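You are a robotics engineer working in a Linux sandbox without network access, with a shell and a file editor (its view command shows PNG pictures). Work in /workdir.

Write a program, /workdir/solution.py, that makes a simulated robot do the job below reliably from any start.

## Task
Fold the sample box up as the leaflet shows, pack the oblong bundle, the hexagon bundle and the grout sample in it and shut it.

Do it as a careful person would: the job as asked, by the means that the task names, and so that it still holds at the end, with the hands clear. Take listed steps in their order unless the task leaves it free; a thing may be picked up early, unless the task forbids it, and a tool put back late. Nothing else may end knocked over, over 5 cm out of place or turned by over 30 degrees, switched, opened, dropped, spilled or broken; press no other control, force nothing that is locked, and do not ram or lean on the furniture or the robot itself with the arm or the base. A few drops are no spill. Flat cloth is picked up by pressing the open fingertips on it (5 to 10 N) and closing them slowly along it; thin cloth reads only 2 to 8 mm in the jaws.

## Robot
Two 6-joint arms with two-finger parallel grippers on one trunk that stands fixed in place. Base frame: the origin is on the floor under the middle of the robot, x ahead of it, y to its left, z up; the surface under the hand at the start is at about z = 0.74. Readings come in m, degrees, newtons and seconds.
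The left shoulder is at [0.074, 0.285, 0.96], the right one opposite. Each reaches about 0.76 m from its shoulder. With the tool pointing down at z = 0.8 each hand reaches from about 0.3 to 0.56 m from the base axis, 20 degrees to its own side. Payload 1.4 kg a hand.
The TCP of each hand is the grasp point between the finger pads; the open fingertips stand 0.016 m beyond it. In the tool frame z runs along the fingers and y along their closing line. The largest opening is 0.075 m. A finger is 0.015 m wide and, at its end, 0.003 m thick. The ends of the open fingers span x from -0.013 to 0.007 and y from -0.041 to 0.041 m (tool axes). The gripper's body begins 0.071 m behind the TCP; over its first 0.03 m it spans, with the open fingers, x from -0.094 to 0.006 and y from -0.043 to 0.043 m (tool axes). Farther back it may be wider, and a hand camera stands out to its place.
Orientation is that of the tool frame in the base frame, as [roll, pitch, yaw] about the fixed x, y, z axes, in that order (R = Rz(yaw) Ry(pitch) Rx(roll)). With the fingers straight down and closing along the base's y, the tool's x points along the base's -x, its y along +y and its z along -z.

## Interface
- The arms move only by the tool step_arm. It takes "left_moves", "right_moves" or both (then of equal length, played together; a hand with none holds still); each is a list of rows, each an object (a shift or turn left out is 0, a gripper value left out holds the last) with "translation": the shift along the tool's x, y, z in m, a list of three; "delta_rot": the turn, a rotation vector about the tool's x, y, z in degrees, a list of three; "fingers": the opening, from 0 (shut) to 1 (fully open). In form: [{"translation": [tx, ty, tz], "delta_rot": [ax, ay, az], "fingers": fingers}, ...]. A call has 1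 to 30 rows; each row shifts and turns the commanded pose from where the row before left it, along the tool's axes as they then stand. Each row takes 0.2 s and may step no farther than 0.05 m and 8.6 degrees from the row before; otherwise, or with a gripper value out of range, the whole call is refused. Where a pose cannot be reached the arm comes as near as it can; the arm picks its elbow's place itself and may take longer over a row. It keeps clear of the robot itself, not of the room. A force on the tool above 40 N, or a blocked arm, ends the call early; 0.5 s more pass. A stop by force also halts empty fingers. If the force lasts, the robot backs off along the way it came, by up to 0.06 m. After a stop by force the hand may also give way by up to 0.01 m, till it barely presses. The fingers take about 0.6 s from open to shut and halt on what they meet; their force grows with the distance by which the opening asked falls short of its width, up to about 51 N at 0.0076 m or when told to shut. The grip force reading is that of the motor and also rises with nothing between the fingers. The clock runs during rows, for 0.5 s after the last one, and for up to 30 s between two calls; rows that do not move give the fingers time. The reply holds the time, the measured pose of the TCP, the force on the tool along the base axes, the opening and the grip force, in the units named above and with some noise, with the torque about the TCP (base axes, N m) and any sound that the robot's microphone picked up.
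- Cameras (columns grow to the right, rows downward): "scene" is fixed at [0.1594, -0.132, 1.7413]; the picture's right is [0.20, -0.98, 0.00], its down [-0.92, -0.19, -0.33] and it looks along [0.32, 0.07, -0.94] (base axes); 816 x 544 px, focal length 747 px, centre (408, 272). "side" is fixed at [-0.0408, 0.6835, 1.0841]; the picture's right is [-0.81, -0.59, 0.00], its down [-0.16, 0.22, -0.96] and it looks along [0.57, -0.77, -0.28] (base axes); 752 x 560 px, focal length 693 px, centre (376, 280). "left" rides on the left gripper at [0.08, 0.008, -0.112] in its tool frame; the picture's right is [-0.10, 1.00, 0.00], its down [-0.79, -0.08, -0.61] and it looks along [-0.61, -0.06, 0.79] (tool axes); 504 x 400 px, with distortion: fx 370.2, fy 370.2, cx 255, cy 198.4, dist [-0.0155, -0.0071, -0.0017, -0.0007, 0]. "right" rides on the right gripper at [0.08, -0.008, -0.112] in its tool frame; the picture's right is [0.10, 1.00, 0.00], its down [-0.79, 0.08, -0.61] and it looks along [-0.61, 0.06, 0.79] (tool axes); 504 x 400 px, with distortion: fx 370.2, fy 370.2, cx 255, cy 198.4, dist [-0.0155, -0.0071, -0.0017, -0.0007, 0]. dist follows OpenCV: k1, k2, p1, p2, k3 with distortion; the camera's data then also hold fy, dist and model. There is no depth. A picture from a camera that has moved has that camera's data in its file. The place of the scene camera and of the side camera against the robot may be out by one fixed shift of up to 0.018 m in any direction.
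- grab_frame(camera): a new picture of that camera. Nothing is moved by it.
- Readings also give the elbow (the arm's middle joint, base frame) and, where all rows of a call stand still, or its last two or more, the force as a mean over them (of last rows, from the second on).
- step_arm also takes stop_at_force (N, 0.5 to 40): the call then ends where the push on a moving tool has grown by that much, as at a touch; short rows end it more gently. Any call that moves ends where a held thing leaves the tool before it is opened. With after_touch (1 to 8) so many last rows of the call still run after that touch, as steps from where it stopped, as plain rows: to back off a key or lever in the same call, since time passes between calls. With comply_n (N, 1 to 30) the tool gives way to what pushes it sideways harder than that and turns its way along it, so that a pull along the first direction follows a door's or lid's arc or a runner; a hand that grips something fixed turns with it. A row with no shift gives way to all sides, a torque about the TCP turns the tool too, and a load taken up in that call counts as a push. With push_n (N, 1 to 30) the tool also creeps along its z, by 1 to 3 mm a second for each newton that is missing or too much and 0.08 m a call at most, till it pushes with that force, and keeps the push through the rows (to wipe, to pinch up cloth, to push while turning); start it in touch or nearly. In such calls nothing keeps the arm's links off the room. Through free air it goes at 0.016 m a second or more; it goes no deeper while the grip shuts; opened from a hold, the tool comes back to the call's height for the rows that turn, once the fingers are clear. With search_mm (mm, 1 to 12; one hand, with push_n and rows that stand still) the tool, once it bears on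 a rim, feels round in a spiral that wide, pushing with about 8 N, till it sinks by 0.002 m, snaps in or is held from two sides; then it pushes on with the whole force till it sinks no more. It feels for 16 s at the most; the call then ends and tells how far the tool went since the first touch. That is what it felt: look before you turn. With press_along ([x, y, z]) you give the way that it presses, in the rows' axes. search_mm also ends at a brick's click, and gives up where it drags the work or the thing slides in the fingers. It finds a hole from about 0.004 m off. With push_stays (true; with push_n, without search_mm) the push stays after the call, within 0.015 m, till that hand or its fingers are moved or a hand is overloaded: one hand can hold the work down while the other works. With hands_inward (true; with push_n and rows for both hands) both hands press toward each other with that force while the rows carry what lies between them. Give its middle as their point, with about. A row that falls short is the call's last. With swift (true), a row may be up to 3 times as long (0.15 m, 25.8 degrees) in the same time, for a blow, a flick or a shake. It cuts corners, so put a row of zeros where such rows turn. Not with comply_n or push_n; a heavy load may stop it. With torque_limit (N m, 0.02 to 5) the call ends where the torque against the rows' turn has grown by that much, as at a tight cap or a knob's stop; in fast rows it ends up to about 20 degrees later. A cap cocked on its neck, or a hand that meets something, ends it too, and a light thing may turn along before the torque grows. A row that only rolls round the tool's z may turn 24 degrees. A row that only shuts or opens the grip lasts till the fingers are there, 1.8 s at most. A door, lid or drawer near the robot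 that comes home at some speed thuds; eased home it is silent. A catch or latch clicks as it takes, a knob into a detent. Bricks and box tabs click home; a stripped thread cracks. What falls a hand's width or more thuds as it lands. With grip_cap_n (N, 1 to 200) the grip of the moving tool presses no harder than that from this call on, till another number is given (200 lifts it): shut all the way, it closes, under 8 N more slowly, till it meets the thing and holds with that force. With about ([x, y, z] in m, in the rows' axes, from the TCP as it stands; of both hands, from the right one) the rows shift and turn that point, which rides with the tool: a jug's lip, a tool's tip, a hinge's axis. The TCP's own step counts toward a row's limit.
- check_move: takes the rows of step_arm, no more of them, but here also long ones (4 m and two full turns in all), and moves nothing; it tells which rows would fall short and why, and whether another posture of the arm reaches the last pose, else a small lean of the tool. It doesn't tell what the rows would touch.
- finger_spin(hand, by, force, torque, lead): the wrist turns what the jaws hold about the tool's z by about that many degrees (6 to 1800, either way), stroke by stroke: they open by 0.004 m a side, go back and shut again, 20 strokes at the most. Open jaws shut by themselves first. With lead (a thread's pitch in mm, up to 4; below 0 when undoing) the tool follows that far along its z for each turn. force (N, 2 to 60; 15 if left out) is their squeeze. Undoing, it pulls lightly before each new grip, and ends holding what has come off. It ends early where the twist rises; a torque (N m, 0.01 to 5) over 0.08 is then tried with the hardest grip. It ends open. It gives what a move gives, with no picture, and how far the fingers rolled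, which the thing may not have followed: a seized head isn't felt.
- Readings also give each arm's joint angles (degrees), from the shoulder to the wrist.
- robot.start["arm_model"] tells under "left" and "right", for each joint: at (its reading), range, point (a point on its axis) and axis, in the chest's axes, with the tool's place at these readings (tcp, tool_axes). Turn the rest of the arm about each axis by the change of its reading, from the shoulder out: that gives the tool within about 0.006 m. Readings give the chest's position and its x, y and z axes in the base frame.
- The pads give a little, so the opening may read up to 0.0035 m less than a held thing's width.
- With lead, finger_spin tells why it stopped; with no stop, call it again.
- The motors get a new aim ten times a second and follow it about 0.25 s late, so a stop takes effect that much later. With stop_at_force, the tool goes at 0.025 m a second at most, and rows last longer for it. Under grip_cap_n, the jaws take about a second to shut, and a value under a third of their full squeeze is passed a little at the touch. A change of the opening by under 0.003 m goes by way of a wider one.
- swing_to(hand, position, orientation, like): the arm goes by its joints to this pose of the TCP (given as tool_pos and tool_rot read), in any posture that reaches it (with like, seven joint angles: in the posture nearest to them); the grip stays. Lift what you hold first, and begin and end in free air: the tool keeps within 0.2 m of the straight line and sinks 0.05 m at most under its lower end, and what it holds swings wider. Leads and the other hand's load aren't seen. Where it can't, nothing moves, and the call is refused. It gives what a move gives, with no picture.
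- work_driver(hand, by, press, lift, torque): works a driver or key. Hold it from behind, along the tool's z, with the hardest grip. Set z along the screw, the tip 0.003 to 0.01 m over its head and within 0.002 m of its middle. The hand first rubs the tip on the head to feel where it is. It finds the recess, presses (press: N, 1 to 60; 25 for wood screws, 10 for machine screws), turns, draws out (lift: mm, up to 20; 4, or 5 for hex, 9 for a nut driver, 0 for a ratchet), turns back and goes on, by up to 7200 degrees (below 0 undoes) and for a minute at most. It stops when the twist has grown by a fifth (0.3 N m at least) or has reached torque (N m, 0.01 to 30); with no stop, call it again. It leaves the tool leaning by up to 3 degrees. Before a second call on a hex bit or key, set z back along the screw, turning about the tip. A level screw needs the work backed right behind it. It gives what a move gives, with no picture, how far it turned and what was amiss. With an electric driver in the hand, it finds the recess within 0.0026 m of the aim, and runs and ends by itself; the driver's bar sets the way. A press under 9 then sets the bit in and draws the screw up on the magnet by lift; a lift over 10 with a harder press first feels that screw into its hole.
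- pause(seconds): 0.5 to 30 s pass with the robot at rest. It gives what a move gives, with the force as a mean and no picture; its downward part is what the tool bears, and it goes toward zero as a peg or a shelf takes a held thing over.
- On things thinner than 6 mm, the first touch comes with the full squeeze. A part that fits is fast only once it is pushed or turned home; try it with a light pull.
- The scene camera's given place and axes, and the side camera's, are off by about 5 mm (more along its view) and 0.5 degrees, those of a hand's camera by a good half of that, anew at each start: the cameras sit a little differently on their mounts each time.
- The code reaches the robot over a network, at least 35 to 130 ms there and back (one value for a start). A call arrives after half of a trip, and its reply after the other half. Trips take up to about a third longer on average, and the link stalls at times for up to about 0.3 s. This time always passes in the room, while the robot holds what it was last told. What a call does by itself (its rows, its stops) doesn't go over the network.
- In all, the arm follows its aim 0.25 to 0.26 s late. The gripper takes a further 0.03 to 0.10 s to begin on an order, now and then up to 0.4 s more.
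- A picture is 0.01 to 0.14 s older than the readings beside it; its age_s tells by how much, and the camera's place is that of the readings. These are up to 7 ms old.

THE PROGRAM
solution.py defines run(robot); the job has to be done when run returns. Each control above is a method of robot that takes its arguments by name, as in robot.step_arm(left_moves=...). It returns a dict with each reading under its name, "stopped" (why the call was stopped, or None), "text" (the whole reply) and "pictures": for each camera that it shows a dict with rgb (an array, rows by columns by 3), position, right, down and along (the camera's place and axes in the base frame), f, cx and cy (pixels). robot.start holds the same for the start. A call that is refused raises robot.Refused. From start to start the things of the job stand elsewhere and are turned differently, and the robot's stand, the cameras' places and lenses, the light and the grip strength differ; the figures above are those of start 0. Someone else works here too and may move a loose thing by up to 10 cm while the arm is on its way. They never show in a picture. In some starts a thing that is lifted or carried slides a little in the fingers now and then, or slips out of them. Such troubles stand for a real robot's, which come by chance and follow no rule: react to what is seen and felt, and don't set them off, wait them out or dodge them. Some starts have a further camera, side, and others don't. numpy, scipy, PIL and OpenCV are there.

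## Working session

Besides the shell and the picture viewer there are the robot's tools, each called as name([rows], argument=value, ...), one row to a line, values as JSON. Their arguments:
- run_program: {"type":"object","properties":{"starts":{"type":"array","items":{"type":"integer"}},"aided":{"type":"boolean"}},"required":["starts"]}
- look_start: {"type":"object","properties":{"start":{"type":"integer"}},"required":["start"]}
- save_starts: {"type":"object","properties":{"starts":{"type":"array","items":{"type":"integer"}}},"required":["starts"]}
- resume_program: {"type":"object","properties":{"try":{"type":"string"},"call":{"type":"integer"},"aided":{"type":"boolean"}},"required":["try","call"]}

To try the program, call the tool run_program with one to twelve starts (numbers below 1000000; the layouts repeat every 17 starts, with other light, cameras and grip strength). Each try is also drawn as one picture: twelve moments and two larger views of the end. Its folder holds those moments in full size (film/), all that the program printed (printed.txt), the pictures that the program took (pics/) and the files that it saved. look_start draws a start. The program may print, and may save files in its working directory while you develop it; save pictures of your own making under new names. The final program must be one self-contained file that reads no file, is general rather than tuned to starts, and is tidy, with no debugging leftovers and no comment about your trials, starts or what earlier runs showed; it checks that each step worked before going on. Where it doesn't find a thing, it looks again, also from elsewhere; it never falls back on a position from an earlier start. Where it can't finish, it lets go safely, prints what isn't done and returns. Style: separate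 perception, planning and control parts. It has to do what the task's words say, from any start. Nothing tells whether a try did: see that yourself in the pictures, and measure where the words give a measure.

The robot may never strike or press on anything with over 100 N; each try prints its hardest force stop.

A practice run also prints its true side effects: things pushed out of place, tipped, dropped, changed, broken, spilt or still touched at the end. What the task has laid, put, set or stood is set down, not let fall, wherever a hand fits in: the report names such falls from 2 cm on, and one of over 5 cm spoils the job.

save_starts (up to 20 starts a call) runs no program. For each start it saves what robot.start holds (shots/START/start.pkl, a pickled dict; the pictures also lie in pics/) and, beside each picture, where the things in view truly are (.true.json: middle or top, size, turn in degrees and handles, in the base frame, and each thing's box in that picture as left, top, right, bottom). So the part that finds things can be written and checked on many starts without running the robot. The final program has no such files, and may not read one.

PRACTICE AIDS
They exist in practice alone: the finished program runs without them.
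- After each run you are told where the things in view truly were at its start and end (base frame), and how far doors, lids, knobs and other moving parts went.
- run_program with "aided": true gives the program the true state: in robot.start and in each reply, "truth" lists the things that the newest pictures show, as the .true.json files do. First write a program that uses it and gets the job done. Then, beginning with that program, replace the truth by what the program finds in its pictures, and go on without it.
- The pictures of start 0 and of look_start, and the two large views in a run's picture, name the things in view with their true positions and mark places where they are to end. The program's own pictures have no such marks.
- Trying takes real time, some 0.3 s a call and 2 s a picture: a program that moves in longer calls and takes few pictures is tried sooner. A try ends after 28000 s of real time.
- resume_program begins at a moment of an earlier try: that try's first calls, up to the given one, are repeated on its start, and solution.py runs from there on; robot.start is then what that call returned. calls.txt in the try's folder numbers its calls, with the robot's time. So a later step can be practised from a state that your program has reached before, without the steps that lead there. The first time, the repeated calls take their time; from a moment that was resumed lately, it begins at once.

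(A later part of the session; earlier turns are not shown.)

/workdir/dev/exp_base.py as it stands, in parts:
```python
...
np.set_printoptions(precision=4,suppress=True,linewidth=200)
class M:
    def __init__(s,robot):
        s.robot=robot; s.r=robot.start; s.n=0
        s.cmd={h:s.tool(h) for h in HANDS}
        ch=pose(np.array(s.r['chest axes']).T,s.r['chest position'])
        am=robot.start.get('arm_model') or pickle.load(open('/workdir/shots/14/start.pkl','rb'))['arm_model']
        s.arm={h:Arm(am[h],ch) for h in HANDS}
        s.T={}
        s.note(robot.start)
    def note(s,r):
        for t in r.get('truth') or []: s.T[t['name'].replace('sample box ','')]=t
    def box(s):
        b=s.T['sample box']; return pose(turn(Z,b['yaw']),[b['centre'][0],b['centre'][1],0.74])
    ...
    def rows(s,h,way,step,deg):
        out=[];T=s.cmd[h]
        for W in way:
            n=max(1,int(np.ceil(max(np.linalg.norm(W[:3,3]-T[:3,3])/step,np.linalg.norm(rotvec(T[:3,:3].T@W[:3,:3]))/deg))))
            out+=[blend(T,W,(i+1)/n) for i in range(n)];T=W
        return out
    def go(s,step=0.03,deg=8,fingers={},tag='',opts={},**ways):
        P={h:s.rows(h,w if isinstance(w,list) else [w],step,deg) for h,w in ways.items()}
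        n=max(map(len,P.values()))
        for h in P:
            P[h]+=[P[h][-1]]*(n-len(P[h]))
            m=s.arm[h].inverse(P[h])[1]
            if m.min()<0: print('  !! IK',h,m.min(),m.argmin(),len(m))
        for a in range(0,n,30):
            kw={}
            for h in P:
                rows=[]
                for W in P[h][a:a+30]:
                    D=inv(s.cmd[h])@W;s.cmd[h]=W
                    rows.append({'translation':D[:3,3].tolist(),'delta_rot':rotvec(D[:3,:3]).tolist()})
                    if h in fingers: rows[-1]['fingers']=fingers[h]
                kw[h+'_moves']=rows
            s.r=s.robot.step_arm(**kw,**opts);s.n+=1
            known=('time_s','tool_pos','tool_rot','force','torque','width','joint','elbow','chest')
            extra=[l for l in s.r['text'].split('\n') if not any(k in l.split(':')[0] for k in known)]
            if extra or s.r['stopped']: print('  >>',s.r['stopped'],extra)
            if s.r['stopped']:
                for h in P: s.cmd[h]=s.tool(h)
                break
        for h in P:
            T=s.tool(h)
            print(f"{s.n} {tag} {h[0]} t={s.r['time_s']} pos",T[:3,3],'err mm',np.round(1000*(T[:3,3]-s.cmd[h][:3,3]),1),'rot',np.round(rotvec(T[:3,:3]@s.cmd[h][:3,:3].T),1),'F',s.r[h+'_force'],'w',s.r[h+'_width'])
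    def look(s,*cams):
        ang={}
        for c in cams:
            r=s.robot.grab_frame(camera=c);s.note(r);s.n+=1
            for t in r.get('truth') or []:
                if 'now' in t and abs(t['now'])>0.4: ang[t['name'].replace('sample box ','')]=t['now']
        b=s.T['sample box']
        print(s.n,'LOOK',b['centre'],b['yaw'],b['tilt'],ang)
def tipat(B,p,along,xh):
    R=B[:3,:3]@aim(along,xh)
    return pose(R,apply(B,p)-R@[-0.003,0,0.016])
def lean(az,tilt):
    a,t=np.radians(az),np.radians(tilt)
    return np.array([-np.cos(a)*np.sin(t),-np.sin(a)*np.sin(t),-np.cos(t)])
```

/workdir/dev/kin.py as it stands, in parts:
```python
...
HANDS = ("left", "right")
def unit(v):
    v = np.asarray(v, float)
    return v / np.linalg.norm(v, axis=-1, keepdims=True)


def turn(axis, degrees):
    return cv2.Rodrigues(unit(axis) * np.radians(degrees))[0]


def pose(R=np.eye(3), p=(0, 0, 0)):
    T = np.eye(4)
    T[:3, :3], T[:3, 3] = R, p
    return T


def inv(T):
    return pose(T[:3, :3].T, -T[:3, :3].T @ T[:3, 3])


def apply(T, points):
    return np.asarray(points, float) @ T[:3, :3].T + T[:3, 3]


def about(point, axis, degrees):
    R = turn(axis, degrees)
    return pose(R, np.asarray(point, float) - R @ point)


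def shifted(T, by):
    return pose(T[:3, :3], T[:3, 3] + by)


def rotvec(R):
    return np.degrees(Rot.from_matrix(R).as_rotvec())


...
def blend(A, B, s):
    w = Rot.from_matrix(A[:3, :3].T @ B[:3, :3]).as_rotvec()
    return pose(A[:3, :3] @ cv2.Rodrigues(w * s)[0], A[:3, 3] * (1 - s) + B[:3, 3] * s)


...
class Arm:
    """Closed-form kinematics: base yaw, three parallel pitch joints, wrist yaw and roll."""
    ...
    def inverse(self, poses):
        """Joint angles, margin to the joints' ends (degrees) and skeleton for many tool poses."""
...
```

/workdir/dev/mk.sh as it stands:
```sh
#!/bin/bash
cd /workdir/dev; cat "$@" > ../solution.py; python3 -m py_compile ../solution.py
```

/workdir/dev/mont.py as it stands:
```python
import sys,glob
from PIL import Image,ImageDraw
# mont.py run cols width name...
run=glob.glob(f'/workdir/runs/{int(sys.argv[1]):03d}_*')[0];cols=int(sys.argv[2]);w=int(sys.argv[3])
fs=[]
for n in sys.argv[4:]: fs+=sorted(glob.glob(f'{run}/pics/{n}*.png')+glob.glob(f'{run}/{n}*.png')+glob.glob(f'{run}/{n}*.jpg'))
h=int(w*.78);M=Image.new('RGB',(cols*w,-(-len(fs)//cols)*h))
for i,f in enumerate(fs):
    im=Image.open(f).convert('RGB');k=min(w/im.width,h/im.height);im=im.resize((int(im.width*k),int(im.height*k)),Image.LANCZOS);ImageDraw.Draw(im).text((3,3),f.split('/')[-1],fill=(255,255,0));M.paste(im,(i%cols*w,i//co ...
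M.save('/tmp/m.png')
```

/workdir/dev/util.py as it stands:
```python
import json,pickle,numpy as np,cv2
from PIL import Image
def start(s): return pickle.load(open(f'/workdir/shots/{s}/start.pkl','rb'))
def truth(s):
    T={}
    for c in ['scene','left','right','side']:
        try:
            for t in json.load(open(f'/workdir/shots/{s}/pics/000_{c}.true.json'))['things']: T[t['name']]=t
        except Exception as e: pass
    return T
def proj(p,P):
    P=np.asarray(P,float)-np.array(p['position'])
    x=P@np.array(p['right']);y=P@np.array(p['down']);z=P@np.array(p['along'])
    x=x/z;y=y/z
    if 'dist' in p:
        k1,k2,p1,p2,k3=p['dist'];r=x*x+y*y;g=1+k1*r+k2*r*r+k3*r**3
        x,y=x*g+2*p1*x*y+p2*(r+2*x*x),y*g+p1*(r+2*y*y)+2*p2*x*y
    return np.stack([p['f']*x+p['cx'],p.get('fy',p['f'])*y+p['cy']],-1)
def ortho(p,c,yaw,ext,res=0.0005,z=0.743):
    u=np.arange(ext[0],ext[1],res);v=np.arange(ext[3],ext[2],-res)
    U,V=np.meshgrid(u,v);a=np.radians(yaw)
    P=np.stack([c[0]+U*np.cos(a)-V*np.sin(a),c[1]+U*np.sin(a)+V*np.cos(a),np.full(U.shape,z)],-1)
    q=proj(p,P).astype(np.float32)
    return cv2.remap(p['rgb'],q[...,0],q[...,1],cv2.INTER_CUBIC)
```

View /tmp/m.png

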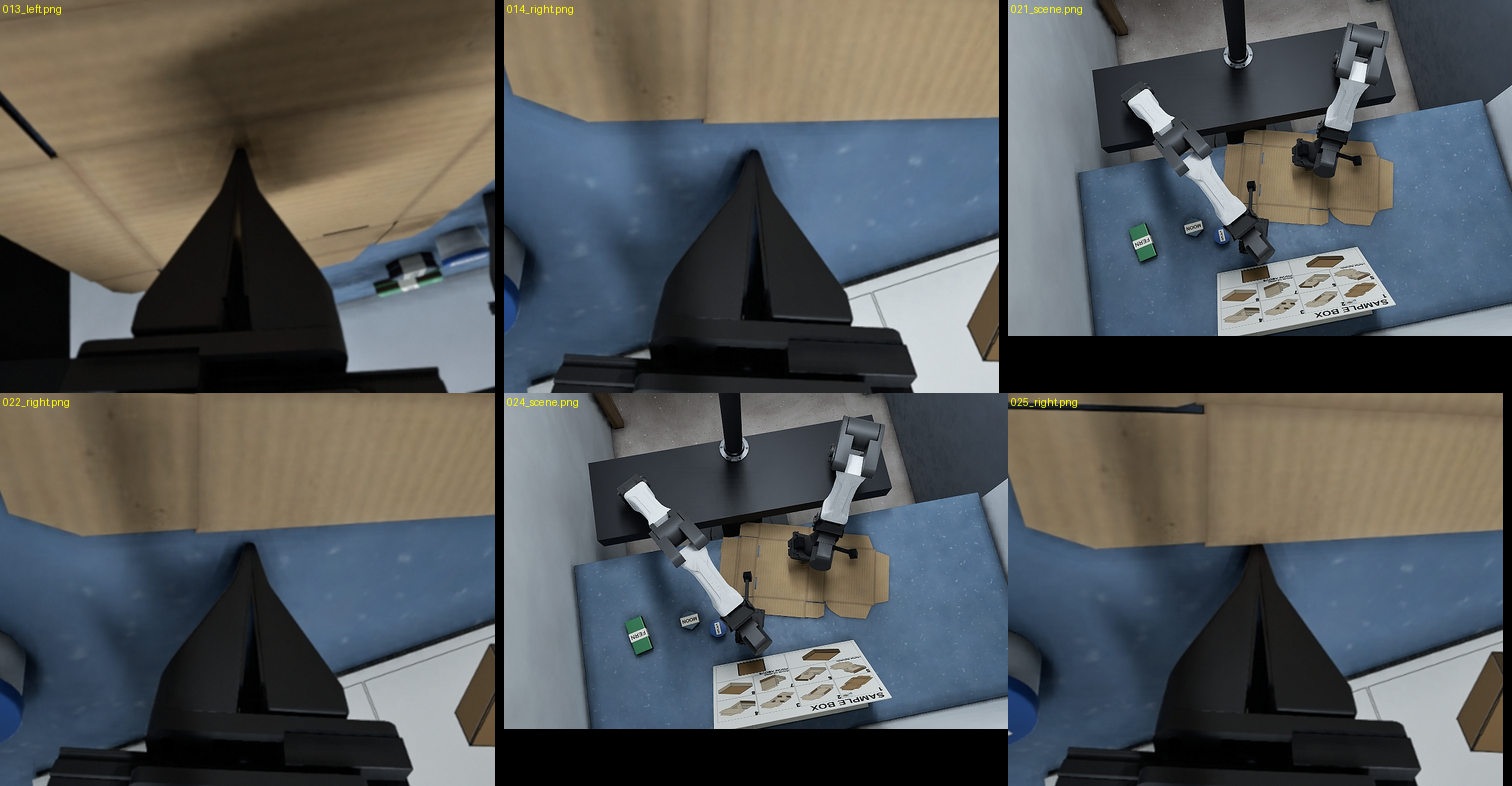

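```bash
cd /workdir; python3 - <<'E'
import re
s=open('dev/exp_base.py').read()
s=s.replace("class M:","LOG=open('log.txt','w',buffering=1)\ndef print(*a): LOG.write(' '.join(map(str,a))+'\\n')\nREC=[]\nclass M:")
s=s.replace("s.r=s.robot.step_arm(**kw,**opts);s.n+=1","s.r=s.robot.step_arm(**kw,**opts);s.n+=1;REC.append(dict(kind='move',tag=tag,rows={h:P[h][a:a+30] for h in P},cmd=dict(s.cmd),r={k:v for k,v in s.r.items() if k!='pictures'}));pickle.dump(REC,open('rec.pkl','wb'))")
s=s.replace("s.note(r);s.n+=1","s.note(r);s.n+=1;REC.append(dict(kind='pic',cam=c,pic=r['pictures'][c],truth=r.get('truth'),T=dict(s.T),r={k:v for k,v in s.r.items() if k!='pictures'}));pickle.dump(REC,open('rec.pkl','wb'))")
open('dev/exp_base.py','w').write(s)
E
cat > dev/e2.py <<'E'
def run(robot):
    m=M(robot);B=m.box()
    rng=np.random.default_rng(1)
    m.go(left=tipat(B,[-0.03,0.2,0.15],lean(100,10),-X),right=tipat(B,[0,-0.1,0.15],lean(-100,10),-X))
    for i in range(24):
        W={}
        for h,v,az in(('left',0.2,100),('right',-0.1,-100)):
            while True:
                T=tipat(B,[rng.uniform(-0.02,0.1),v+rng.uniform(-.04,.04),rng.uniform(.07,.15)],lean(az+rng.uniform(-60,60),rng.uniform(0,30)),turn(Z,rng.uniform(-50,50))@-X)
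                if i%3: T=blend(m.cmd[h],T,0.3)
                if m.arm[h].inverse([blend(m.cmd[h],T,s) for s in np.linspace(0,1,8)])[1].min()>4: break
            W[h]=T
        m.go(**W,tag='free',step=0.02,deg=6,fingers={'left':(i//4)%2,'right':(i//4)%2})
        if i%4==3: m.go(**W,tag='again')
        if i%2: m.look('left','right')
    L=lambda z:tipat(B,[-0.03,0.06,z],lean(100,30),Y)
    R=lambda u,z,t=0:tipat(B,[u,-0.04,z],lean(-90,15),-X)
    m.go(left=L(0.1),right=R(0.155,0.12),fingers={'left':0,'right':0})
    m.go(left=L(0.02),right=R(0.155,0.02))
    m.go(left=L(-0.012),right=R(0.155,-0.007),step=0.005)
    for u in (0.14,0.13,0.12,0.11):
        m.go(right=R(u,-0.003),tag=f'u{u}',step=0.004);m.look('right')
    for z in (0.005,0.012,0.02,0.03):
        m.go(right=R(0.11,z),tag=f'z{z}',step=0.003);m.look('right')
    arc=lambda a,r=0.04:R(0.0915+r*np.cos(np.radians(a)),r*np.sin(np.radians(a)))
    for a in (60,80,100,120,140):
        m.go(right=[arc(b,0.04) for b in range(max(a-30,60),a+1,10)],step=0.006);m.look('scene','right')
        m.go(right=[arc(b,0.04) for b in range(a,max(a-70,15),-10)],step=0.01);m.look('scene')
    m.go(right=R(0.15,0.1));m.look('scene','right')
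    robot.pause(seconds=20);m.look('scene')
E
dev/mk.sh kin.py exp_base.py e2.py
```

```text
(no output)
```

run_program(starts=[14], aided=true)

```text
start 14: the program ran to its end; ended at 113 s after 104 calls; force stops 0; side effects: sample box is still touched; picture: runs/004_start14/film.png
truly, at the start (base frame, m): sample box middle [0.319, 0.077, 0.741], turned -16.0 degrees; oblong bundle middle [0.438, -0.375, 0.75], turned -168.0 degrees; sample box inside top [0.319, 0.079, 0.743], turned -16.0 degrees; hexagon bundle middle [0.422, -0.221, 0.75], turned -175.0 degrees; grout sample middle [0.462, -0.143, 0.755], turned -177.0 degrees; sample box front wall middle [0.29, -0.026, 0.741], turned to -0.0 degrees (shut 90.0, open 0.0); sample box wall top middle [0.282, -0.054, 0.741], turned to -0.0 degrees (shut 90.0, open 0.0); sample box left side middle [0.206, 0.109, 0.741], turned to -0.0 degrees (shut 90.0, open 0.0); sample box left front ear middle [0.177, 0.005, 0.741], turned to -0.0 degrees (shut 90.0, open 0.0); sample box inner wall middle [0.275, -0.081, 0.741], turned to -0.0 degrees (shut 90.0, open 0.0); sample box right front ear middle [0.403, -0.058, 0.741], turned to -0.0 degrees (shut 90.0, open 0.0); sample box right side middle [0.432, 0.046, 0.741], turned to 0.0 degrees (shut 90.0, open 0.0); sample box back wall middle [0.348, 0.181, 0.741], turned to -0.0 degrees (shut 90.0, open 0.0); sample box left back ear middle [0.235, 0.212, 0.741], turned to 0.0 degrees (shut 90.0, open 0.0); sample box right back ear middle [0.46, 0.149, 0.741], turned to 0.0 degrees (shut 90.0, open 0.0); sample box lid middle [0.375, 0.279, 0.741], turned to 0.0 degrees (shut 90.0, open 0.0)
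truly, at the end (base frame, m): sample box middle [0.315, 0.072, 0.741], turned -19.0 degrees; oblong bundle middle [0.438, -0.375, 0.75], turned -168.0 degrees; sample box inside top [0.315, 0.073, 0.743], turned -19.0 degrees; hexagon bundle middle [0.422, -0.221, 0.75], turned -175.0 degrees; grout sample middle [0.462, -0.143, 0.755], turned -177.0 degrees; sample box back wall middle [0.35, 0.173, 0.742], turned to 0.2 degrees (shut 90.0, open 0.0); sample box left back ear middle [0.239, 0.211, 0.742], turned to 0.8 degrees (shut 90.0, open 0.0); sample box left side middle [0.204, 0.11, 0.742], turned to 0.1 degrees (shut 90.0, open 0.0); sample box right side middle [0.426, 0.034, 0.742], turned to 0.0 degrees (shut 90.0, open 0.0); sample box right front ear middle [0.39, -0.068, 0.742], turned to -0.0 degrees (shut 90.0, open 0.0); sample box lid middle [0.383, 0.27, 0.742], turned to -0.2 degrees (shut 90.0, open 0.0); sample box right back ear middle [0.46, 0.135, 0.742], turned to 0.2 degrees (shut 90.0, open 0.0); sample box left lid wing middle [0.283, 0.307, 0.742], turned to 0.0 degrees (shut 90.0, open 0.0); sample box front wall middle [0.28, -0.03, 0.742], turned to -0.0 degrees (shut 90.0, open 0.0); sample box right lid wing middle [0.485, 0.238, 0.742], turned to -0.0 degrees (shut 90.0, open 0.0); sample box left front ear middle [0.169, 0.008, 0.742], turned to -0.0 degrees (shut 90.0, open 0.0)
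truly, parts that move: sample box front wall turns from 90 (shut) to 0 (open) degrees: -0 at the start, -0 to -0 on the way, -0 at the end; sample box wall top turns from 90 (shut) to 0 (open) degrees: -0 at the start, -0 to -0 on the way, -0 at the end; sample box left side turns from 90 (shut) to 0 (open) degrees: -0 at the start, -0 to 0.1 on the way, 0.1 at the end; sample box left front ear turns from 90 (shut) to 0 (open) degrees: -0 at the start, -0 to -0 on the way, -0 at the end; sample box inner wall turns from 90 (shut) to 0 (open) degrees: -0 at the start, -0 to -0 on the way, -0 at the end; sample box right front ear turns from 90 (shut) to 0 (open) degrees: -0 at the start, -0 to -0 on the way, -0 at the end; sample box right side turns from 90 (shut) to 0 (open) degrees: 0 at the start, 0 to 6.3 on the way, 0 at the end; sample box back wall turns from 90 (shut) to 0 (open) degrees: -0 at the start, -0 to 0.2 on the way, 0.2 at the end
```

```bash
cd /workdir; grep -n '>>\|!!' runs/004*/log.txt | cut -c1-200 | head; tail -52 runs/004*/log.txt | cut -c1-150
```

```text
51 free l t=44.3 pos [0.4424 0.2304 0.8338] err mm [-0.8 -0.5  1.6] rot [ 0.2 -0.4  0.3] F [-2.1, 0.7, 0.1] w 0.0747
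51 free r t=44.3 pos [ 0.2989 -0.033   0.8459] err mm [-4.1 -3.8  0.4] rot [-0.8  0.4 -0.3] F [-2.8, -0.8, 1.2] w 0.0747
52 free l t=45.8 pos [0.4409 0.2391 0.8361] err mm [ 0.3 -2.4  1.8] rot [-0.4 -0.7 -0.6] F [-2.4, 0.3, -0.6] w 0.0747
52 free r t=45.8 pos [ 0.3175 -0.0216  0.8506] err mm [-1.  -1.5  2.6] rot [ 0.9 -0.3  0.3] F [-1.9, -1.8, -0.2] w 0.0747
53 again l t=46.6 pos [0.441  0.239  0.8361] err mm [ 0.4 -2.5  1.8] rot [-0.4 -0.7 -0.6] F [-2.4, -0.1, -0.1] w 0.0747
53 again r t=46.6 pos [ 0.3176 -0.0215  0.8506] err mm [-0.9 -1.4  2.6] rot [ 0.9 -0.3  0.3] F [-0.9, -0.9, 0.4] w 0.0747
55 LOOK [0.319, 0.077, 0.741] -16.0 0 {}
56  l t=50.0 pos [0.3128 0.1538 0.8517] err mm [ 4.4  0.4 -0.7] rot [ 0.2 -0.5  0.8] F [1.4, -0.1, -1.2] w 0.0
56  r t=50.0 pos [ 0.454  -0.0054  0.8783] err mm [1.1 1.9 2.8] rot [ 0.2 -0.8 -0.2] F [-0.2, 0.6, 0.4] w 0.0
57  l t=51.4 pos [0.3095 0.1556 0.7754] err mm [1.1 2.2 3. ] rot [ 0.3 -0.2  0.7] F [0.2, 0.6, 1.0] w 0.0
57  r t=51.4 pos [ 0.4553 -0.0058  0.7846] err mm [2.4 1.5 9.1] rot [ 0.3 -0.9 -0.2] F [-0.5, 0.1, 0.2] w 0.0
58  l t=53.4 pos [0.31   0.1548 0.7542] err mm [ 1.6  1.4 13.8] rot [ 0.2 -0.3  0.6] F [-3.5, 5.1, 19.8] w 0.0
58  r t=53.4 pos [ 0.4546 -0.0062  0.7579] err mm [1.7 1.1 9.4] rot [ 0.1 -0.7 -0.1] F [-0.8, -0.4, 1.5] w 0.0
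59 u0.14 r t=54.9 pos [ 0.4523 -0.004   0.7588] err mm [13.8 -0.8  6.3] rot [ 0.9 -2.  -0.1] F [4.2, -0.7, 3.0] w 0.0
60 LOOK [0.319, 0.077, 0.741] -16.0 0 {}
61 u0.13 r t=56.3 pos [ 0.4504 -0.0032  0.7592] err mm [21.5 -2.8  6.7] rot [ 1.2 -3.2 -0.7] F [5.0, -0.1, 1.5] w 0.0
62 LOOK [0.319, 0.077, 0.741] -16.0 0 {}
63 u0.12 r t=57.7 pos [ 0.4464 -0.0017  0.7592] err mm [27.1 -4.   6.7] rot [ 0.9 -4.1 -1.2] F [5.2, -0.3, 1.5] w 0.0
64 LOOK [0.319, 0.077, 0.741] -16.0 0 {}
65 u0.11 r t=59.1 pos [ 0.4452 -0.0014  0.7596] err mm [35.5 -6.5  7.1] rot [ 0.4 -6.  -1.9] F [6.4, -1.1, 2.0] w 0.0
66 LOOK [0.319, 0.077, 0.741] -16.0 0 {}
67 z0.005 r t=60.5 pos [ 0.4446 -0.0019  0.76  ] err mm [34.9 -7.  -0.5] rot [ 0.2 -5.9 -1.9] F [6.4, -1.5, -1.4] w 0.0
68 LOOK [0.319, 0.077, 0.741] -16.0 0 {}
69 z0.012 r t=61.9 pos [ 0.4426 -0.0039  0.7637] err mm [32.9 -9.  -3.8] rot [-0.2 -5.6 -1.9] F [6.6, -1.2, -1.9] w 0.0
70 LOOK [0.318, 0.076, 0.741] -16.0 0 {'right side': 3.8}
71 z0.02 r t=63.2 pos [ 0.4376 -0.0085  0.766 ] err mm [ 27.9 -13.6  -9.5] rot [-1.7 -4.7 -2. ] F [6.6, -2.5, -2.0] w 0.0
72 LOOK [0.315, 0.075, 0.741] -18.0 0 {'right side': 6.3}
73 z0.03 r t=64.9 pos [0.4139 0.0004 0.7772] err mm [ 4.2 -4.7 -8.3] rot [-0.9 -0.8  0.3] F [0.2, -0.6, -0.1] w 0.0
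74 LOOK [0.313, 0.073, 0.741] -19.0 0 {'left back ear': 0.8}
75  r t=65.9 pos [ 0.4102 -0.002   0.7783] err mm [ -0.9  -6.7 -11.8] rot [-1.3  0.2  0.2] F [1.8, 1.7, -2.3] w 0.0
77 LOOK [0.313, 0.073, 0.741] -19.0 0 {'left back ear': 0.8}
78  r t=67.9 pos [ 0.4263 -0.0024  0.7714] err mm [-1.7 -2.2  2.3] rot [-0.5 -0.2 -0.2] F [-3.3, -2.3, -0.3] w 0.0
79 LOOK [0.313, 0.073, 0.741] -19.0 0 {'left back ear': 0.8}
80  r t=70.5 pos [0.3977 0.005  0.7894] err mm [-0.9 -3.3 -5.4] rot [-0.5  0.7  0.3] F [3.4, 1.3, -0.5] w 0.0
82 LOOK [0.313, 0.073, 0.741] -19.0 0 {'left back ear': 0.8}
83  r t=72.9 pos [ 0.426  -0.0025  0.7729] err mm [-2.  -2.3  3.8] rot [-0.5 -0.2 -0.2] F [-2.1, -0.9, 0.2] w 0.0
84 LOOK [0.314, 0.073, 0.741] -19.0 0 {'left back ear': 0.8}
85  r t=76.2 pos [0.3831 0.0083 0.7889] err mm [-2.1 -3.8 -5.9] rot [-0.4  0.8  0.4] F [2.1, 2.4, 0.0] w 0.0
87 LOOK [0.314, 0.073, 0.741] -19.0 0 {'left back ear': 0.8}
88  r t=78.6 pos [0.421  0.0018 0.7845] err mm [-0.4  0.1  3.3] rot [ 0.1 -0.8 -0.2] F [-4.7, -2.2, 1.3] w 0.0
89 LOOK [0.314, 0.073, 0.741] -19.0 0 {'left back ear': 0.8}
90  r t=81.9 pos [0.3706 0.0137 0.7844] err mm [-2.1 -2.  -5.7] rot [-0.2  1.   0.4] F [2.2, 0.8, 0.2] w 0.0
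92 LOOK [0.314, 0.073, 0.741] -19.0 0 {'left back ear': 0.8}
93  r t=84.2 pos [0.4107 0.0055 0.7939] err mm [-0.4  0.8  3.8] rot [ 0.3 -0.7 -0.2] F [-2.6, -0.9, 1.2] w 0.0
94 LOOK [0.314, 0.073, 0.741] -19.0 0 {'left back ear': 0.8}
95  r t=87.5 pos [0.3607 0.0162 0.7778] err mm [-1.7 -2.4 -3.4] rot [-0.   0.9  0.5] F [1.7, 1.1, -0.7] w 0.0
97 LOOK [0.314, 0.072, 0.741] -19.0 0 {'left back ear': 0.8}
98  r t=90.0 pos [0.3979 0.0089 0.7985] err mm [-0.7  0.6  3.7] rot [ 0.6 -0.8 -0.1] F [-2.9, -1.4, -0.9] w 0.0
99 LOOK [0.314, 0.072, 0.741] -19.0 0 {'left back ear': 0.8}
100  r t=91.5 pos [ 0.4486 -0.0073  0.8588] err mm [ 0.5 -1.4  3.3] rot [-0.  -0.8 -0.2] F [-5.2, -2.4, -0.4] w 0.0
102 LOOK [0.314, 0.072, 0.741] -19.0 0 {'left back ear': 0.8}
103 LOOK [0.315, 0.072, 0.741] -19.0 0 {'left back ear': 0.8}
```

```bash
cd /workdir; ls runs/004*/pics/*.png | xargs -n1 basename | tr '\n' ' '; python3 dev/mont.py 4 3 504 '06[3-9]_right' '07[0-8]_right'
```

```text
000_left.png 000_right.png 000_scene.png 000_side.png 005_left.png 006_right.png 010_left.png 011_right.png 015_left.png 016_right.png 021_left.png 022_right.png 025_left.png 026_right.png 031_left.png 032_right.png 036_left.png 037_right.png 041_left.png 042_right.png 046_left.png 047_right.png 052_left.png 053_right.png 056_left.png 057_right.png 062_left.png 063_right.png 069_right.png 072_right.png 074_right.png 076_right.png 079_right.png 081_right.png 083_right.png 085_right.png 088_scene.png 089_right.png 091_scene.png 093_scene.png 094_right.png 096_scene.png 098_scene.png 099_right.png 101_scene.png 103_scene.png 104_right.png 106_scene.png 108_scene.png 109_right.png 111_scene.png 113_scene.png 114_right.png 117_scene.png 
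```

View /tmp/m.png

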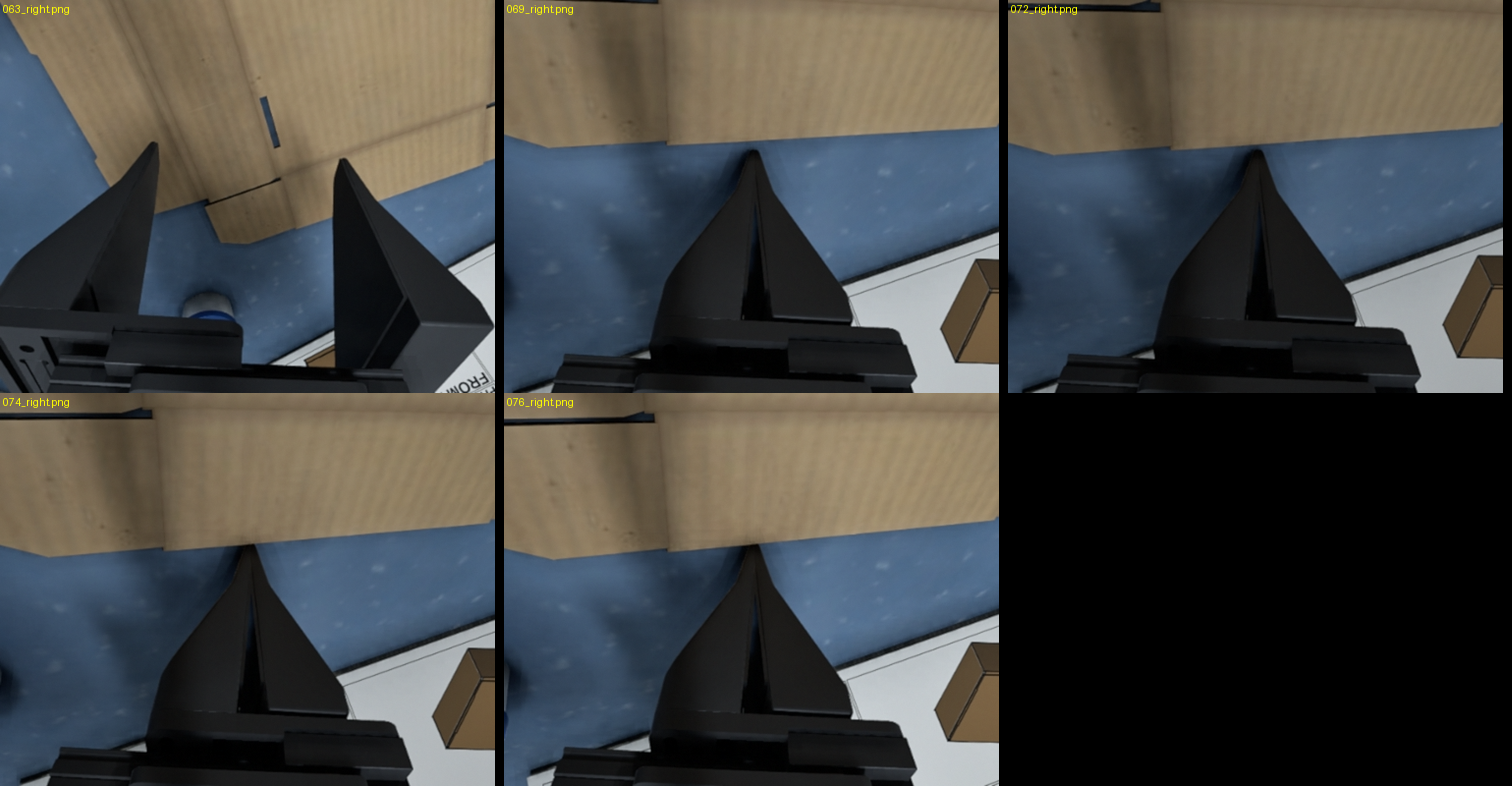

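```bash
cd /workdir/dev; cat > an1.py <<'E'
from util import *; from kin import *
import sys
np.set_printoptions(precision=2,suppress=True,linewidth=200)
d=start(14);ch=pose(np.array(d['chest axes']).T,d['chest position'])
R=pickle.load(open('../runs/004_start14/rec.pkl','rb'))
for h in HANDS:
    A=Arm(d['arm_model'][h],ch);prev=None;rows=[]
    for e in R:
        if e['kind']!='move' or h not in e['rows']: continue
        q=A.inverse(e['rows'][h])[0]
        T=pose(Rot.from_euler('xyz',e['r'][h+'_tool_rot'],degrees=True).as_matrix(),e['r'][h+'_tool_pos'])
        qm=np.array(e['r'][h+'_joint angles'])[[0,1,3,4,5,6]]
        if e['tag']=='free': 
            rows.append((q[-1]-prev,qm-q[-1],q[-1],A.inverse(T)[0][0]-qm))
        if h=='right' and e['tag'][:1] in('u','z'): print(e['tag'],qm-q[-1],e['r']['right_wrist_torque'],e['r']['right_force'])
        prev=q[-1]
    dq,er,q,chk=map(np.array,zip(*rows))
    print(h,np.abs(chk).max(0))
    for j in range(6):
        print(' j',j,'pos',np.sort(er[dq[:,j]>1,j]),'neg',np.sort(er[dq[:,j]<-1,j]))
E
python3 an1.py
```

```text
left [0.09 0.12 0.19 0.11 0.09 0.06]
 j 0 pos [-0.45 -0.42 -0.38 -0.36 -0.33 -0.26 -0.19] neg [-0.01  0.08  0.19  0.21  0.24  0.25  0.26  0.27  0.31  0.33]
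 j 1 pos [-0.92 -0.85 -0.82 -0.65 -0.59 -0.59 -0.58 -0.58 -0.56 -0.55 -0.55 -0.36 -0.35] neg [0.45 0.64 0.73 0.84 0.85 0.92 1.01 1.01 1.1 ]
 j 2 pos [-0.78 -0.45 -0.39 -0.37 -0.37 -0.29 -0.2  -0.02] neg [-0.34  0.07  0.21  0.27  0.48  0.48  0.49  0.55  0.59  0.73  0.78  0.89  0.94  0.94  1.11]
 j 3 pos [-1.11 -0.96 -0.85 -0.84 -0.83 -0.79 -0.71 -0.7  -0.58 -0.46 -0.39 -0.38 -0.32] neg [0.28 0.37 0.43 0.47 0.5  0.61 0.63 0.75 0.82 1.  ]
 j 4 pos [-0.59 -0.55 -0.5  -0.5  -0.48 -0.47 -0.45 -0.44 -0.39 -0.38 -0.32] neg [0.25 0.3  0.31 0.38 0.39 0.4  0.45 0.51 0.52 0.68]
 j 5 pos [-0.64 -0.59 -0.56 -0.48 -0.47 -0.37 -0.29 -0.27] neg [0.32 0.33 0.35 0.36 0.39 0.43 0.43 0.44 0.47 0.5  0.52 0.57 0.62]
u0.14 [-0.88 -0.07 -1.39 -0.58  0.11 -0.77] [-0.01, 0.03, 0.04] [4.2, -0.7, 3.0]
u0.13 [-1.37 -0.   -1.53 -1.56  0.44 -0.85] [-0.01, 0.05, 0.04] [5.0, -0.1, 1.5]
u0.12 [-1.68 -0.01 -1.72 -2.11  1.36 -0.87] [0.01, -0.01, 0.06] [5.2, -0.3, 1.5]
u0.11 [-2.03 -0.18 -1.56 -3.34  2.77 -0.8 ] [0.02, 0.01, 0.01] [6.4, -1.1, 2.0]
z0.005 [-2.03  0.6  -1.24 -4.33  2.97 -0.8 ] [0.04, -0.05, 0.03] [6.4, -1.5, -1.4]
z0.012 [-2.03  0.93 -1.   -4.4   3.17 -0.8 ] [0.08, -0.07, -0.01] [6.6, -1.2, -1.9]
z0.02 [-1.93  1.15 -0.37 -3.75  3.77 -0.8 ] [0.06, -0.04, 0.03] [6.6, -2.5, -2.0]
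z0.03 [-0.43  0.95  0.12 -1.14  1.07 -0.9 ] [-0.02, -0.06, 0.0] [0.2, -0.6, -0.1]
right [0.09 0.13 0.12 0.13 0.08 0.14]
 j 0 pos [-0.56 -0.56 -0.54 -0.5  -0.39 -0.38 -0.37 -0.32 -0.12] neg [-0.14 -0.04 -0.03 -0.03 -0.02 -0.02 -0.02 -0.01  0.03  0.13  0.23  0.29]
 j 1 pos [-1.03 -1.   -0.79 -0.67 -0.66 -0.64 -0.61 -0.57 -0.53 -0.52 -0.51 -0.44] neg [0.5  0.58 0.74 0.96 1.   1.01 1.02 1.04 1.1  1.22]
 j 2 pos [-0.87 -0.85 -0.75 -0.65 -0.58 -0.58 -0.56 -0.47 -0.44 -0.3 ] neg [0.49 0.49 0.61 0.63 0.64 0.72 0.89 0.89 1.   1.02]
 j 3 pos [-0.84 -0.72 -0.72 -0.7  -0.57 -0.56 -0.51 -0.36 -0.33 -0.23 -0.2 ] neg [0.38 0.43 0.52 0.54 0.63 0.67 0.72 0.78 0.79 0.84]
 j 4 pos [-0.77 -0.71 -0.69 -0.69 -0.67 -0.63 -0.57 -0.54 -0.45 -0.41] neg [0.26 0.29 0.33 0.33 0.33 0.41 0.42 0.43 0.5  0.52 0.63 0.7 ]
 j 5 pos [-0.74 -0.72 -0.72 -0.68 -0.67 -0.66 -0.63 -0.57 -0.55 -0.53 -0.53 -0.5  -0.49] neg [0.22 0.23 0.23 0.24 0.24 0.28 0.31 0.35 0.58]
```

```bash
cd /workdir/dev; cat > model.py <<'E'


# ----------------------------------------------------------------------------- the box
# Box frame: origin on the table under the middle of the floor, u across, v toward the lid.

CARD = 0.003
HALF_U, HALF_V, WALL = 0.0915, 0.0815, 0.051
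EAR_V, EAR_END = 0.078, 0.136
TOP_V, INNER_V, INNER_END, TAB_END = -0.1325, -0.1395, -0.189, -0.192
LID_V, FLAP_V, FLAP_END = 0.1325, 0.2855, 0.3285
WING_U, WING_END = 0.0875, 0.1305


def _mirror(points, su=1, sv=1):
    points = np.array(points, float) * [su, sv]
    return points if su * sv > 0 else points[::-1]


def _symmetric(half):
    return np.vstack([half, _mirror(half, -1)])


def _panels():
    """name: (parent, point on the crease, crease axis, outline in the flat blank, anticlockwise)."""
    edge = HALF_U + WALL
    side = [(HALF_U, -EAR_V), (edge, -EAR_V), (edge, EAR_V), (HALF_U, EAR_V)]
    ear = [(0.0945, EAR_V), (0.141, EAR_V), (0.141, 0.116), (0.1315, EAR_END), (0.0945, EAR_END)]
    wing = [(WING_U, 0.1385), (0.0985, 0.1415), (0.1095, 0.1505), (0.1205, 0.1655), (WING_END, 0.1865),
            (WING_END, 0.2625), (WING_U, 0.2795)]
    inner = [(0.034, INNER_END), (0.034, TAB_END), (0.067, TAB_END), (0.067, INNER_END), (0.0875, INNER_END),
             (0.089, INNER_V)]
    panels = {
        "floor": (None, (0, 0), Z, _symmetric([(HALF_U, -HALF_V), (HALF_U, HALF_V)])),
        "front": ("floor", (0, -HALF_V), -X, _symmetric([(HALF_U, TOP_V), (HALF_U, -HALF_V)])),
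        "top": ("front", (0, TOP_V), -X, _symmetric([(0.089, INNER_V), (0.089, TOP_V)])),
        "inner": ("top", (0, INNER_V), -X, _symmetric(inner)),
        "back": ("floor", (0, HALF_V), X, _symmetric([(HALF_U, HALF_V), (HALF_U, LID_V)])),
        "lid": ("back", (0, LID_V), X, _symmetric([(WING_U, LID_V), (WING_U, FLAP_V)])),
        "flap": ("lid", (0, FLAP_V), X, _symmetric([(0.0815, FLAP_V), (0.0715, FLAP_END)])),
    }
    for name, s in (("near", -1), ("far", 1)):
        panels[name] = ("floor", (s * HALF_U, 0), -s * Y, _mirror(side, s))
        panels[name + " front ear"] = (name, (0, -EAR_V), -X, _mirror(ear, s, -1))
        panels[name + " back ear"] = (name, (0, EAR_V), X, _mirror(ear, s))
        panels[name + " wing"] = ("lid", (s * WING_U, 0), -s * Y, _mirror(wing, s))
    return panels


PANELS = _panels()
CREASES = [name for name in PANELS if name != "floor"]
SLOTS = [_mirror([(0.0325, -0.0732), (0.070, -0.0732), (0.070, -0.078), (0.0325, -0.078)], s) for s in (-1, 1)]


def panel_frames(angles):
    """Where each panel of the flat blank is carried by these crease angles, in the box frame."""
    frames = {}
    for name, (parent, point, axis, _) in PANELS.items():
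        frames[name] = np.eye(4) if parent is None else \
            frames[parent] @ about([*point, CARD / 2], axis, angles.get(name, 0.0))
    return frames


def at_height(points, z):
    points = np.asarray(points, float)
    return np.column_stack([points, np.broadcast_to(z, len(points))])
E
cat > fit0.py <<'E'
from util import *
exec(open('kin.py').read());exec(open('model.py').read())
from scipy.optimize import least_squares
from scipy import ndimage as ndi
np.set_printoptions(precision=2,suppress=True,linewidth=200)
def campose(p): return pose(Rot.from_matrix(np.array([p['right'],p['down'],p['along']]).T).as_matrix(),p['position'])
def projc(p,C,P):
    q=dict(p,position=C[:3,3],right=C[:3,0],down=C[:3,1],along=C[:3,2]);return proj(q,P)
def outline():
    pts=[];nr=[];ids=[]
    polys=[(n,v[3]) for n,v in PANELS.items()]+[('slot',s) for s in SLOTS]
    for n,poly in polys:
        for i,(a,b) in enumerate(zip(poly,np.roll(poly,-1,0))):
            L=np.linalg.norm(b-a);k=int(L/0.004)
            if k<1: continue
            t=(b-a)/L;o=np.array([t[1],-t[0]])
            for s in (np.arange(k)+.5)/k:
                p=a+s*(b-a)
                if n!='slot' and any(cv2.pointPolygonTest(np.float32(q*1000),tuple((p+o*0.001)*1000),False)>0 for m,q in polys if m!='slot'): continue
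                pts.append(p);nr.append(o);ids.append((n,i))
    return np.array(pts),np.array(nr),ids
PT,NR,IDS=outline()
def fit(p,B,C0,ranges=(40,30,20,12,8,5,3,3)):
    im=cv2.GaussianBlur(p['rgb'].astype(np.float32),(0,0),0.7);f=im[...,0]-im[...,2];g=(im[...,0]-im[...,2])/(im[...,0]+im[...,2]+20);lum=im.max(2)
    x=np.zeros(6);piv=C0[:3,3]+C0[:3,2]*0.15
    mk=lambda x:shifted(about(piv,x[3:]+1e-9,np.linalg.norm(x[3:])),x[:3]/1000)@C0
    for r in ranges:
        C=mk(x);cb=apply(inv(B),C[:3,3])
        z=np.where(((cb[:2]-PT)*NR).sum(1)>0,0,CARD)
        P=apply(B,at_height(PT,z));q=projc(p,C,P);t=projc(p,C,apply(B,at_height(PT+0.001*NR[:,::-1]*[-1,1],z)))-q;t=unit(t)
        n=np.stack([t[:,1],-t[:,0]],1);n*=np.sign(((projc(p,C,apply(B,at_height(PT+0.001*NR,z)))-q)*n).sum(1))[:,None]
        s=np.arange(-r-3,r+3.01,.5);S=(q[:,None]+n[:,None]*s[None,:,None]).astype(np.float32)
        F,G,Lm=[cv2.remap(a,S[...,0],S[...,1],cv2.INTER_LINEAR,borderValue=np.nan,borderMode=cv2.BORDER_CONSTANT) for a in(f,g,lum)]
        d=F[:,5:-7]-F[:,7:-5];d=np.where((G[:,:-12]>0.08)&(G[:,12:]<-0.06),d,0);d=np.nan_to_num(d)
        d2=d*np.exp(-.5*(s[6:-6]/r)**2);k=d2.argmax(1);i=np.arange(len(k));ok=(d[i,k]>5)&(k>0)&(k<d.shape[1]-1)&((P-C[:3,3])@C[:3,2]>0.03)
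        k=np.clip(k,1,d.shape[1]-2);a,b,c=d[i,k-1],d[i,k],d[i,k+1];off=s[6:-6][k]+np.clip(.25*(a-c)/np.minimum(a-2*b+c,-1e-6),-.5,.5)
        tg=q+n*off[:,None]
        res=lambda x:np.r_[((projc(p,mk(x),P[ok])-tg[ok])*n[ok]).sum(1),x[:3]/30,x[3:]/10]
        x=least_squares(res,x,loss='cauchy',f_scale=max(r/6,.5)).x
    e=res(x)[:-6];scale=np.abs(((projc(p,C,apply(B,at_height(PT+0.001*NR,z)))-q)*n).sum(1))
    return mk(x),ok,e,scale[ok],q
if __name__=='__main__':
    R=pickle.load(open('../runs/004_start14/rec.pkl','rb'));B=pose(turn(Z,-16),[.319,.077,.74]);acc={};ims=[];out=[]
    for e in R[:56]:
        if e['kind']!='pic' or e['cam'] not in HANDS: continue
        p=e['pic'];C0=campose(p);C,ok,r,sc,q=fit(p,B,C0);h=e['cam']
        T=pose(Rot.from_euler('xyz',e['r'][h+'_tool_rot'],degrees=True).as_matrix(),e['r'][h+'_tool_pos']);Tt=C@inv(C0)@T
        print(h,ok.sum(),'%.2f'%np.median(abs(r)),'tcp mm',1000*(Tt-T)[:3,3],'rot(tool axes)',rotvec(T[:3,:3].T@Tt[:3,:3]),e['r'][h+'_joint angles'])
        if np.median(abs(r))<.6:
            for i,v in zip(np.flatnonzero(ok),r/sc): acc.setdefault(IDS[i],[]).append(-v)
        im=p['rgb'].copy()
        for a in q[ok]: cv2.circle(im,tuple(a.astype(int).tolist()),1,(255,0,0),-1)
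        ims.append(im)
    print({k:(round(float(np.median(v)),1),len(v)) for k,v in sorted(acc.items()) if len(v)>8})
    Image.fromarray(np.vstack([np.hstack(ims[i:i+4]) for i in (0,4)])).save('/tmp/m.png')
E
python3 fit0.py
```

```text
left 108 0.18 tcp mm [2.65 0.04 0.51] rot(tool axes) [-5.16 -4.27 -5.14] [0.9, 27.6, 0.0, 101.8, 45.2, 84.0, -22.3]
right 117 0.24 tcp mm [ 1.18 -6.39 -9.23] rot(tool axes) [ 0.28 -0.72 -0.91] [42.2, 17.4, 0.0, 109.9, 34.3, 99.6, 41.1]
left 108 0.14 tcp mm [  1.92   3.71 -10.63] rot(tool axes) [-1.73 -6.54 -3.68] [-2.6, 35.9, 0.0, 89.3, 70.1, 81.3, 14.1]
right 157 0.22 tcp mm [-1.05 -3.77 -8.75] rot(tool axes) [ 0.31 -0.72 -0.87] [35.4, 18.2, 0.0, 104.1, 43.8, 82.8, 28.2]
left 102 0.12 tcp mm [ 2.72  3.47 -6.01] rot(tool axes) [-3.14 -5.6  -4.29] [-0.5, 26.0, 0.0, 100.5, 58.2, 79.4, 1.6]
right 145 0.20 tcp mm [ 0.73 -6.89 -0.51] rot(tool axes) [0.32 0.78 0.19] [36.3, 20.0, 0.0, 102.2, 48.9, 80.0, 41.2]
left 144 0.37 tcp mm [-146.2   121.3  -104.18] rot(tool axes) [-13.19 -50.85   9.83] [7.4, 34.9, 0.0, 82.7, 65.5, 78.8, -23.7]
right 107 0.28 tcp mm [ -5.07 -10.6   -0.33] rot(tool axes) [-2.48  0.95 -2.64] [35.3, 23.9, 0.0, 102.3, 45.5, 92.1, 65.4]
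left 126 0.23 tcp mm [ 1.45 -1.72 -4.69] rot(tool axes) [-6.17 -3.73 -4.2 ] [0.1, 38.6, 0.0, 77.7, 69.8, 78.1, -29.4]
right 132 0.27 tcp mm [-0.77 -5.81 -1.18] rot(tool axes) [ 0.97  0.13 -0.05] [44.4, 18.6, 0.0, 114.4, 38.4, 89.8, 53.7]
left 120 0.14 tcp mm [ 1.39  0.52 -3.21] rot(tool axes) [-5.6  -3.97 -4.37] [-1.1, 34.8, 0.0, 84.3, 61.6, 75.9, -24.4]
right 103 0.19 tcp mm [-0.4  -5.51 -0.34] rot(tool axes) [ 0.65  0.59 -0.17] [38.3, 25.9, 0.0, 103.8, 43.4, 88.5, 51.6]
left 110 0.14 tcp mm [ 1.52  3.27 -3.8 ] rot(tool axes) [-2.09 -5.99 -3.88] [-4.3, 21.6, 0.0, 108.8, 46.5, 76.5, 10.3]
right 125 0.28 tcp mm [-0.27 -6.97 -1.54] rot(tool axes) [ 0.26  1.26 -0.21] [39.7, 26.1, 0.0, 102.8, 37.3, 85.3, 30.7]
left 87 0.16 tcp mm [ 1.9   1.23 -3.63] rot(tool axes) [-4.48 -4.76 -3.7 ] [-0.5, 33.0, 0.0, 97.6, 51.2, 79.5, -18.5]
right 159 0.16 tcp mm [ 1.51 -7.26 -2.1 ] rot(tool axes) [ 0.62  0.86 -0.1 ] [42.2, 5.3, 0.0, 128.1, 23.9, 86.0, 50.7]
left 110 0.19 tcp mm [ 2.01  1.36 -5.04] rot(tool axes) [-4.28 -5.08 -4.36] [-0.3, 32.4, 0.0, 94.2, 56.9, 77.8, -9.2]
right 140 0.23 tcp mm [-0.71 -5.31 -1.32] rot(tool axes) [ 0.87  0.09 -0.3 ] [42.5, 13.8, 0.0, 119.2, 31.0, 84.5, 63.2]
left 97 0.16 tcp mm [ 2.27  3.28 -4.87] rot(tool axes) [-2.07 -6.18 -4.04] [0.5, 22.6, 0.0, 112.1, 45.7, 77.8, 9.7]
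right 119 0.13 tcp mm [ 3.71 -3.74 -0.73] rot(tool axes) [ 1.26 -0.42  1.12] [25.2, 26.6, 0.0, 103.2, 44.2, 65.4, 88.4]
left 102 0.14 tcp mm [ 4.32 -2.16  4.67] rot(tool axes) [-5.   -3.77 -4.72] [9.3, 24.3, 0.0, 111.5, 25.8, 79.0, -19.5]
right 114 0.15 tcp mm [ 0.24 -4.39 -0.19] rot(tool axes) [ 0.46 -0.92  0.17] [37.4, 20.2, 0.0, 114.9, 41.7, 77.5, 95.3]
left 98 0.13 tcp mm [ 2.27 -4.43  0.21] rot(tool axes) [-4.75 -5.41 -4.55] [6.8, 32.2, 0.0, 95.9, 42.9, 81.6, -11.3]
right 108 0.15 tcp mm [ 1.02 -5.48 -0.36] rot(tool axes) [ 0.79 -0.22  0.24] [36.3, 25.8, 0.0, 105.6, 42.2, 79.6, 74.7]
{('far', 1): (0.1, 633), ('far back ear', 1): (-0.1, 161), ('far back ear', 2): (-0.2, 82), ('far back ear', 3): (-0.1, 134), ('far back ear', 4): (-1.5, 9), ('far front ear', 0): (1.7, 63), ('far front ear', 1): (0.6, 50), ('far front ear', 2): (-0.3, 74), ('far wing', 0): (0.0, 23), ('far wing', 1): (-0.3, 48), ('far wing', 2): (-0.4, 70), ('far wing', 3): (-0.1, 71), ('far wing', 4): (0.0, 236), ('far wing', 5): (-0.2, 131), ('flap', 0): (0.1, 96), ('flap', 1): (0.0, 205), ('flap', 2): (-0.1, 14), ('front', 0): (21.6, 12), ('inner', 1): (-0.1, 72), ('inner', 3): (-0.1, 45), ('inner', 4): (-0.2, 146), ('inner', 9): (0.0, 20), ('inner', 11): (0.0, 109), ('lid', 0): (0.2, 36), ('lid', 1): (0.7, 18), ('slot', 0): (-0.2, 112), ('slot', 2): (-0.1, 107), ('slot', 3): (0.3, 10), ('top', 0): (0.4, 12)}
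```

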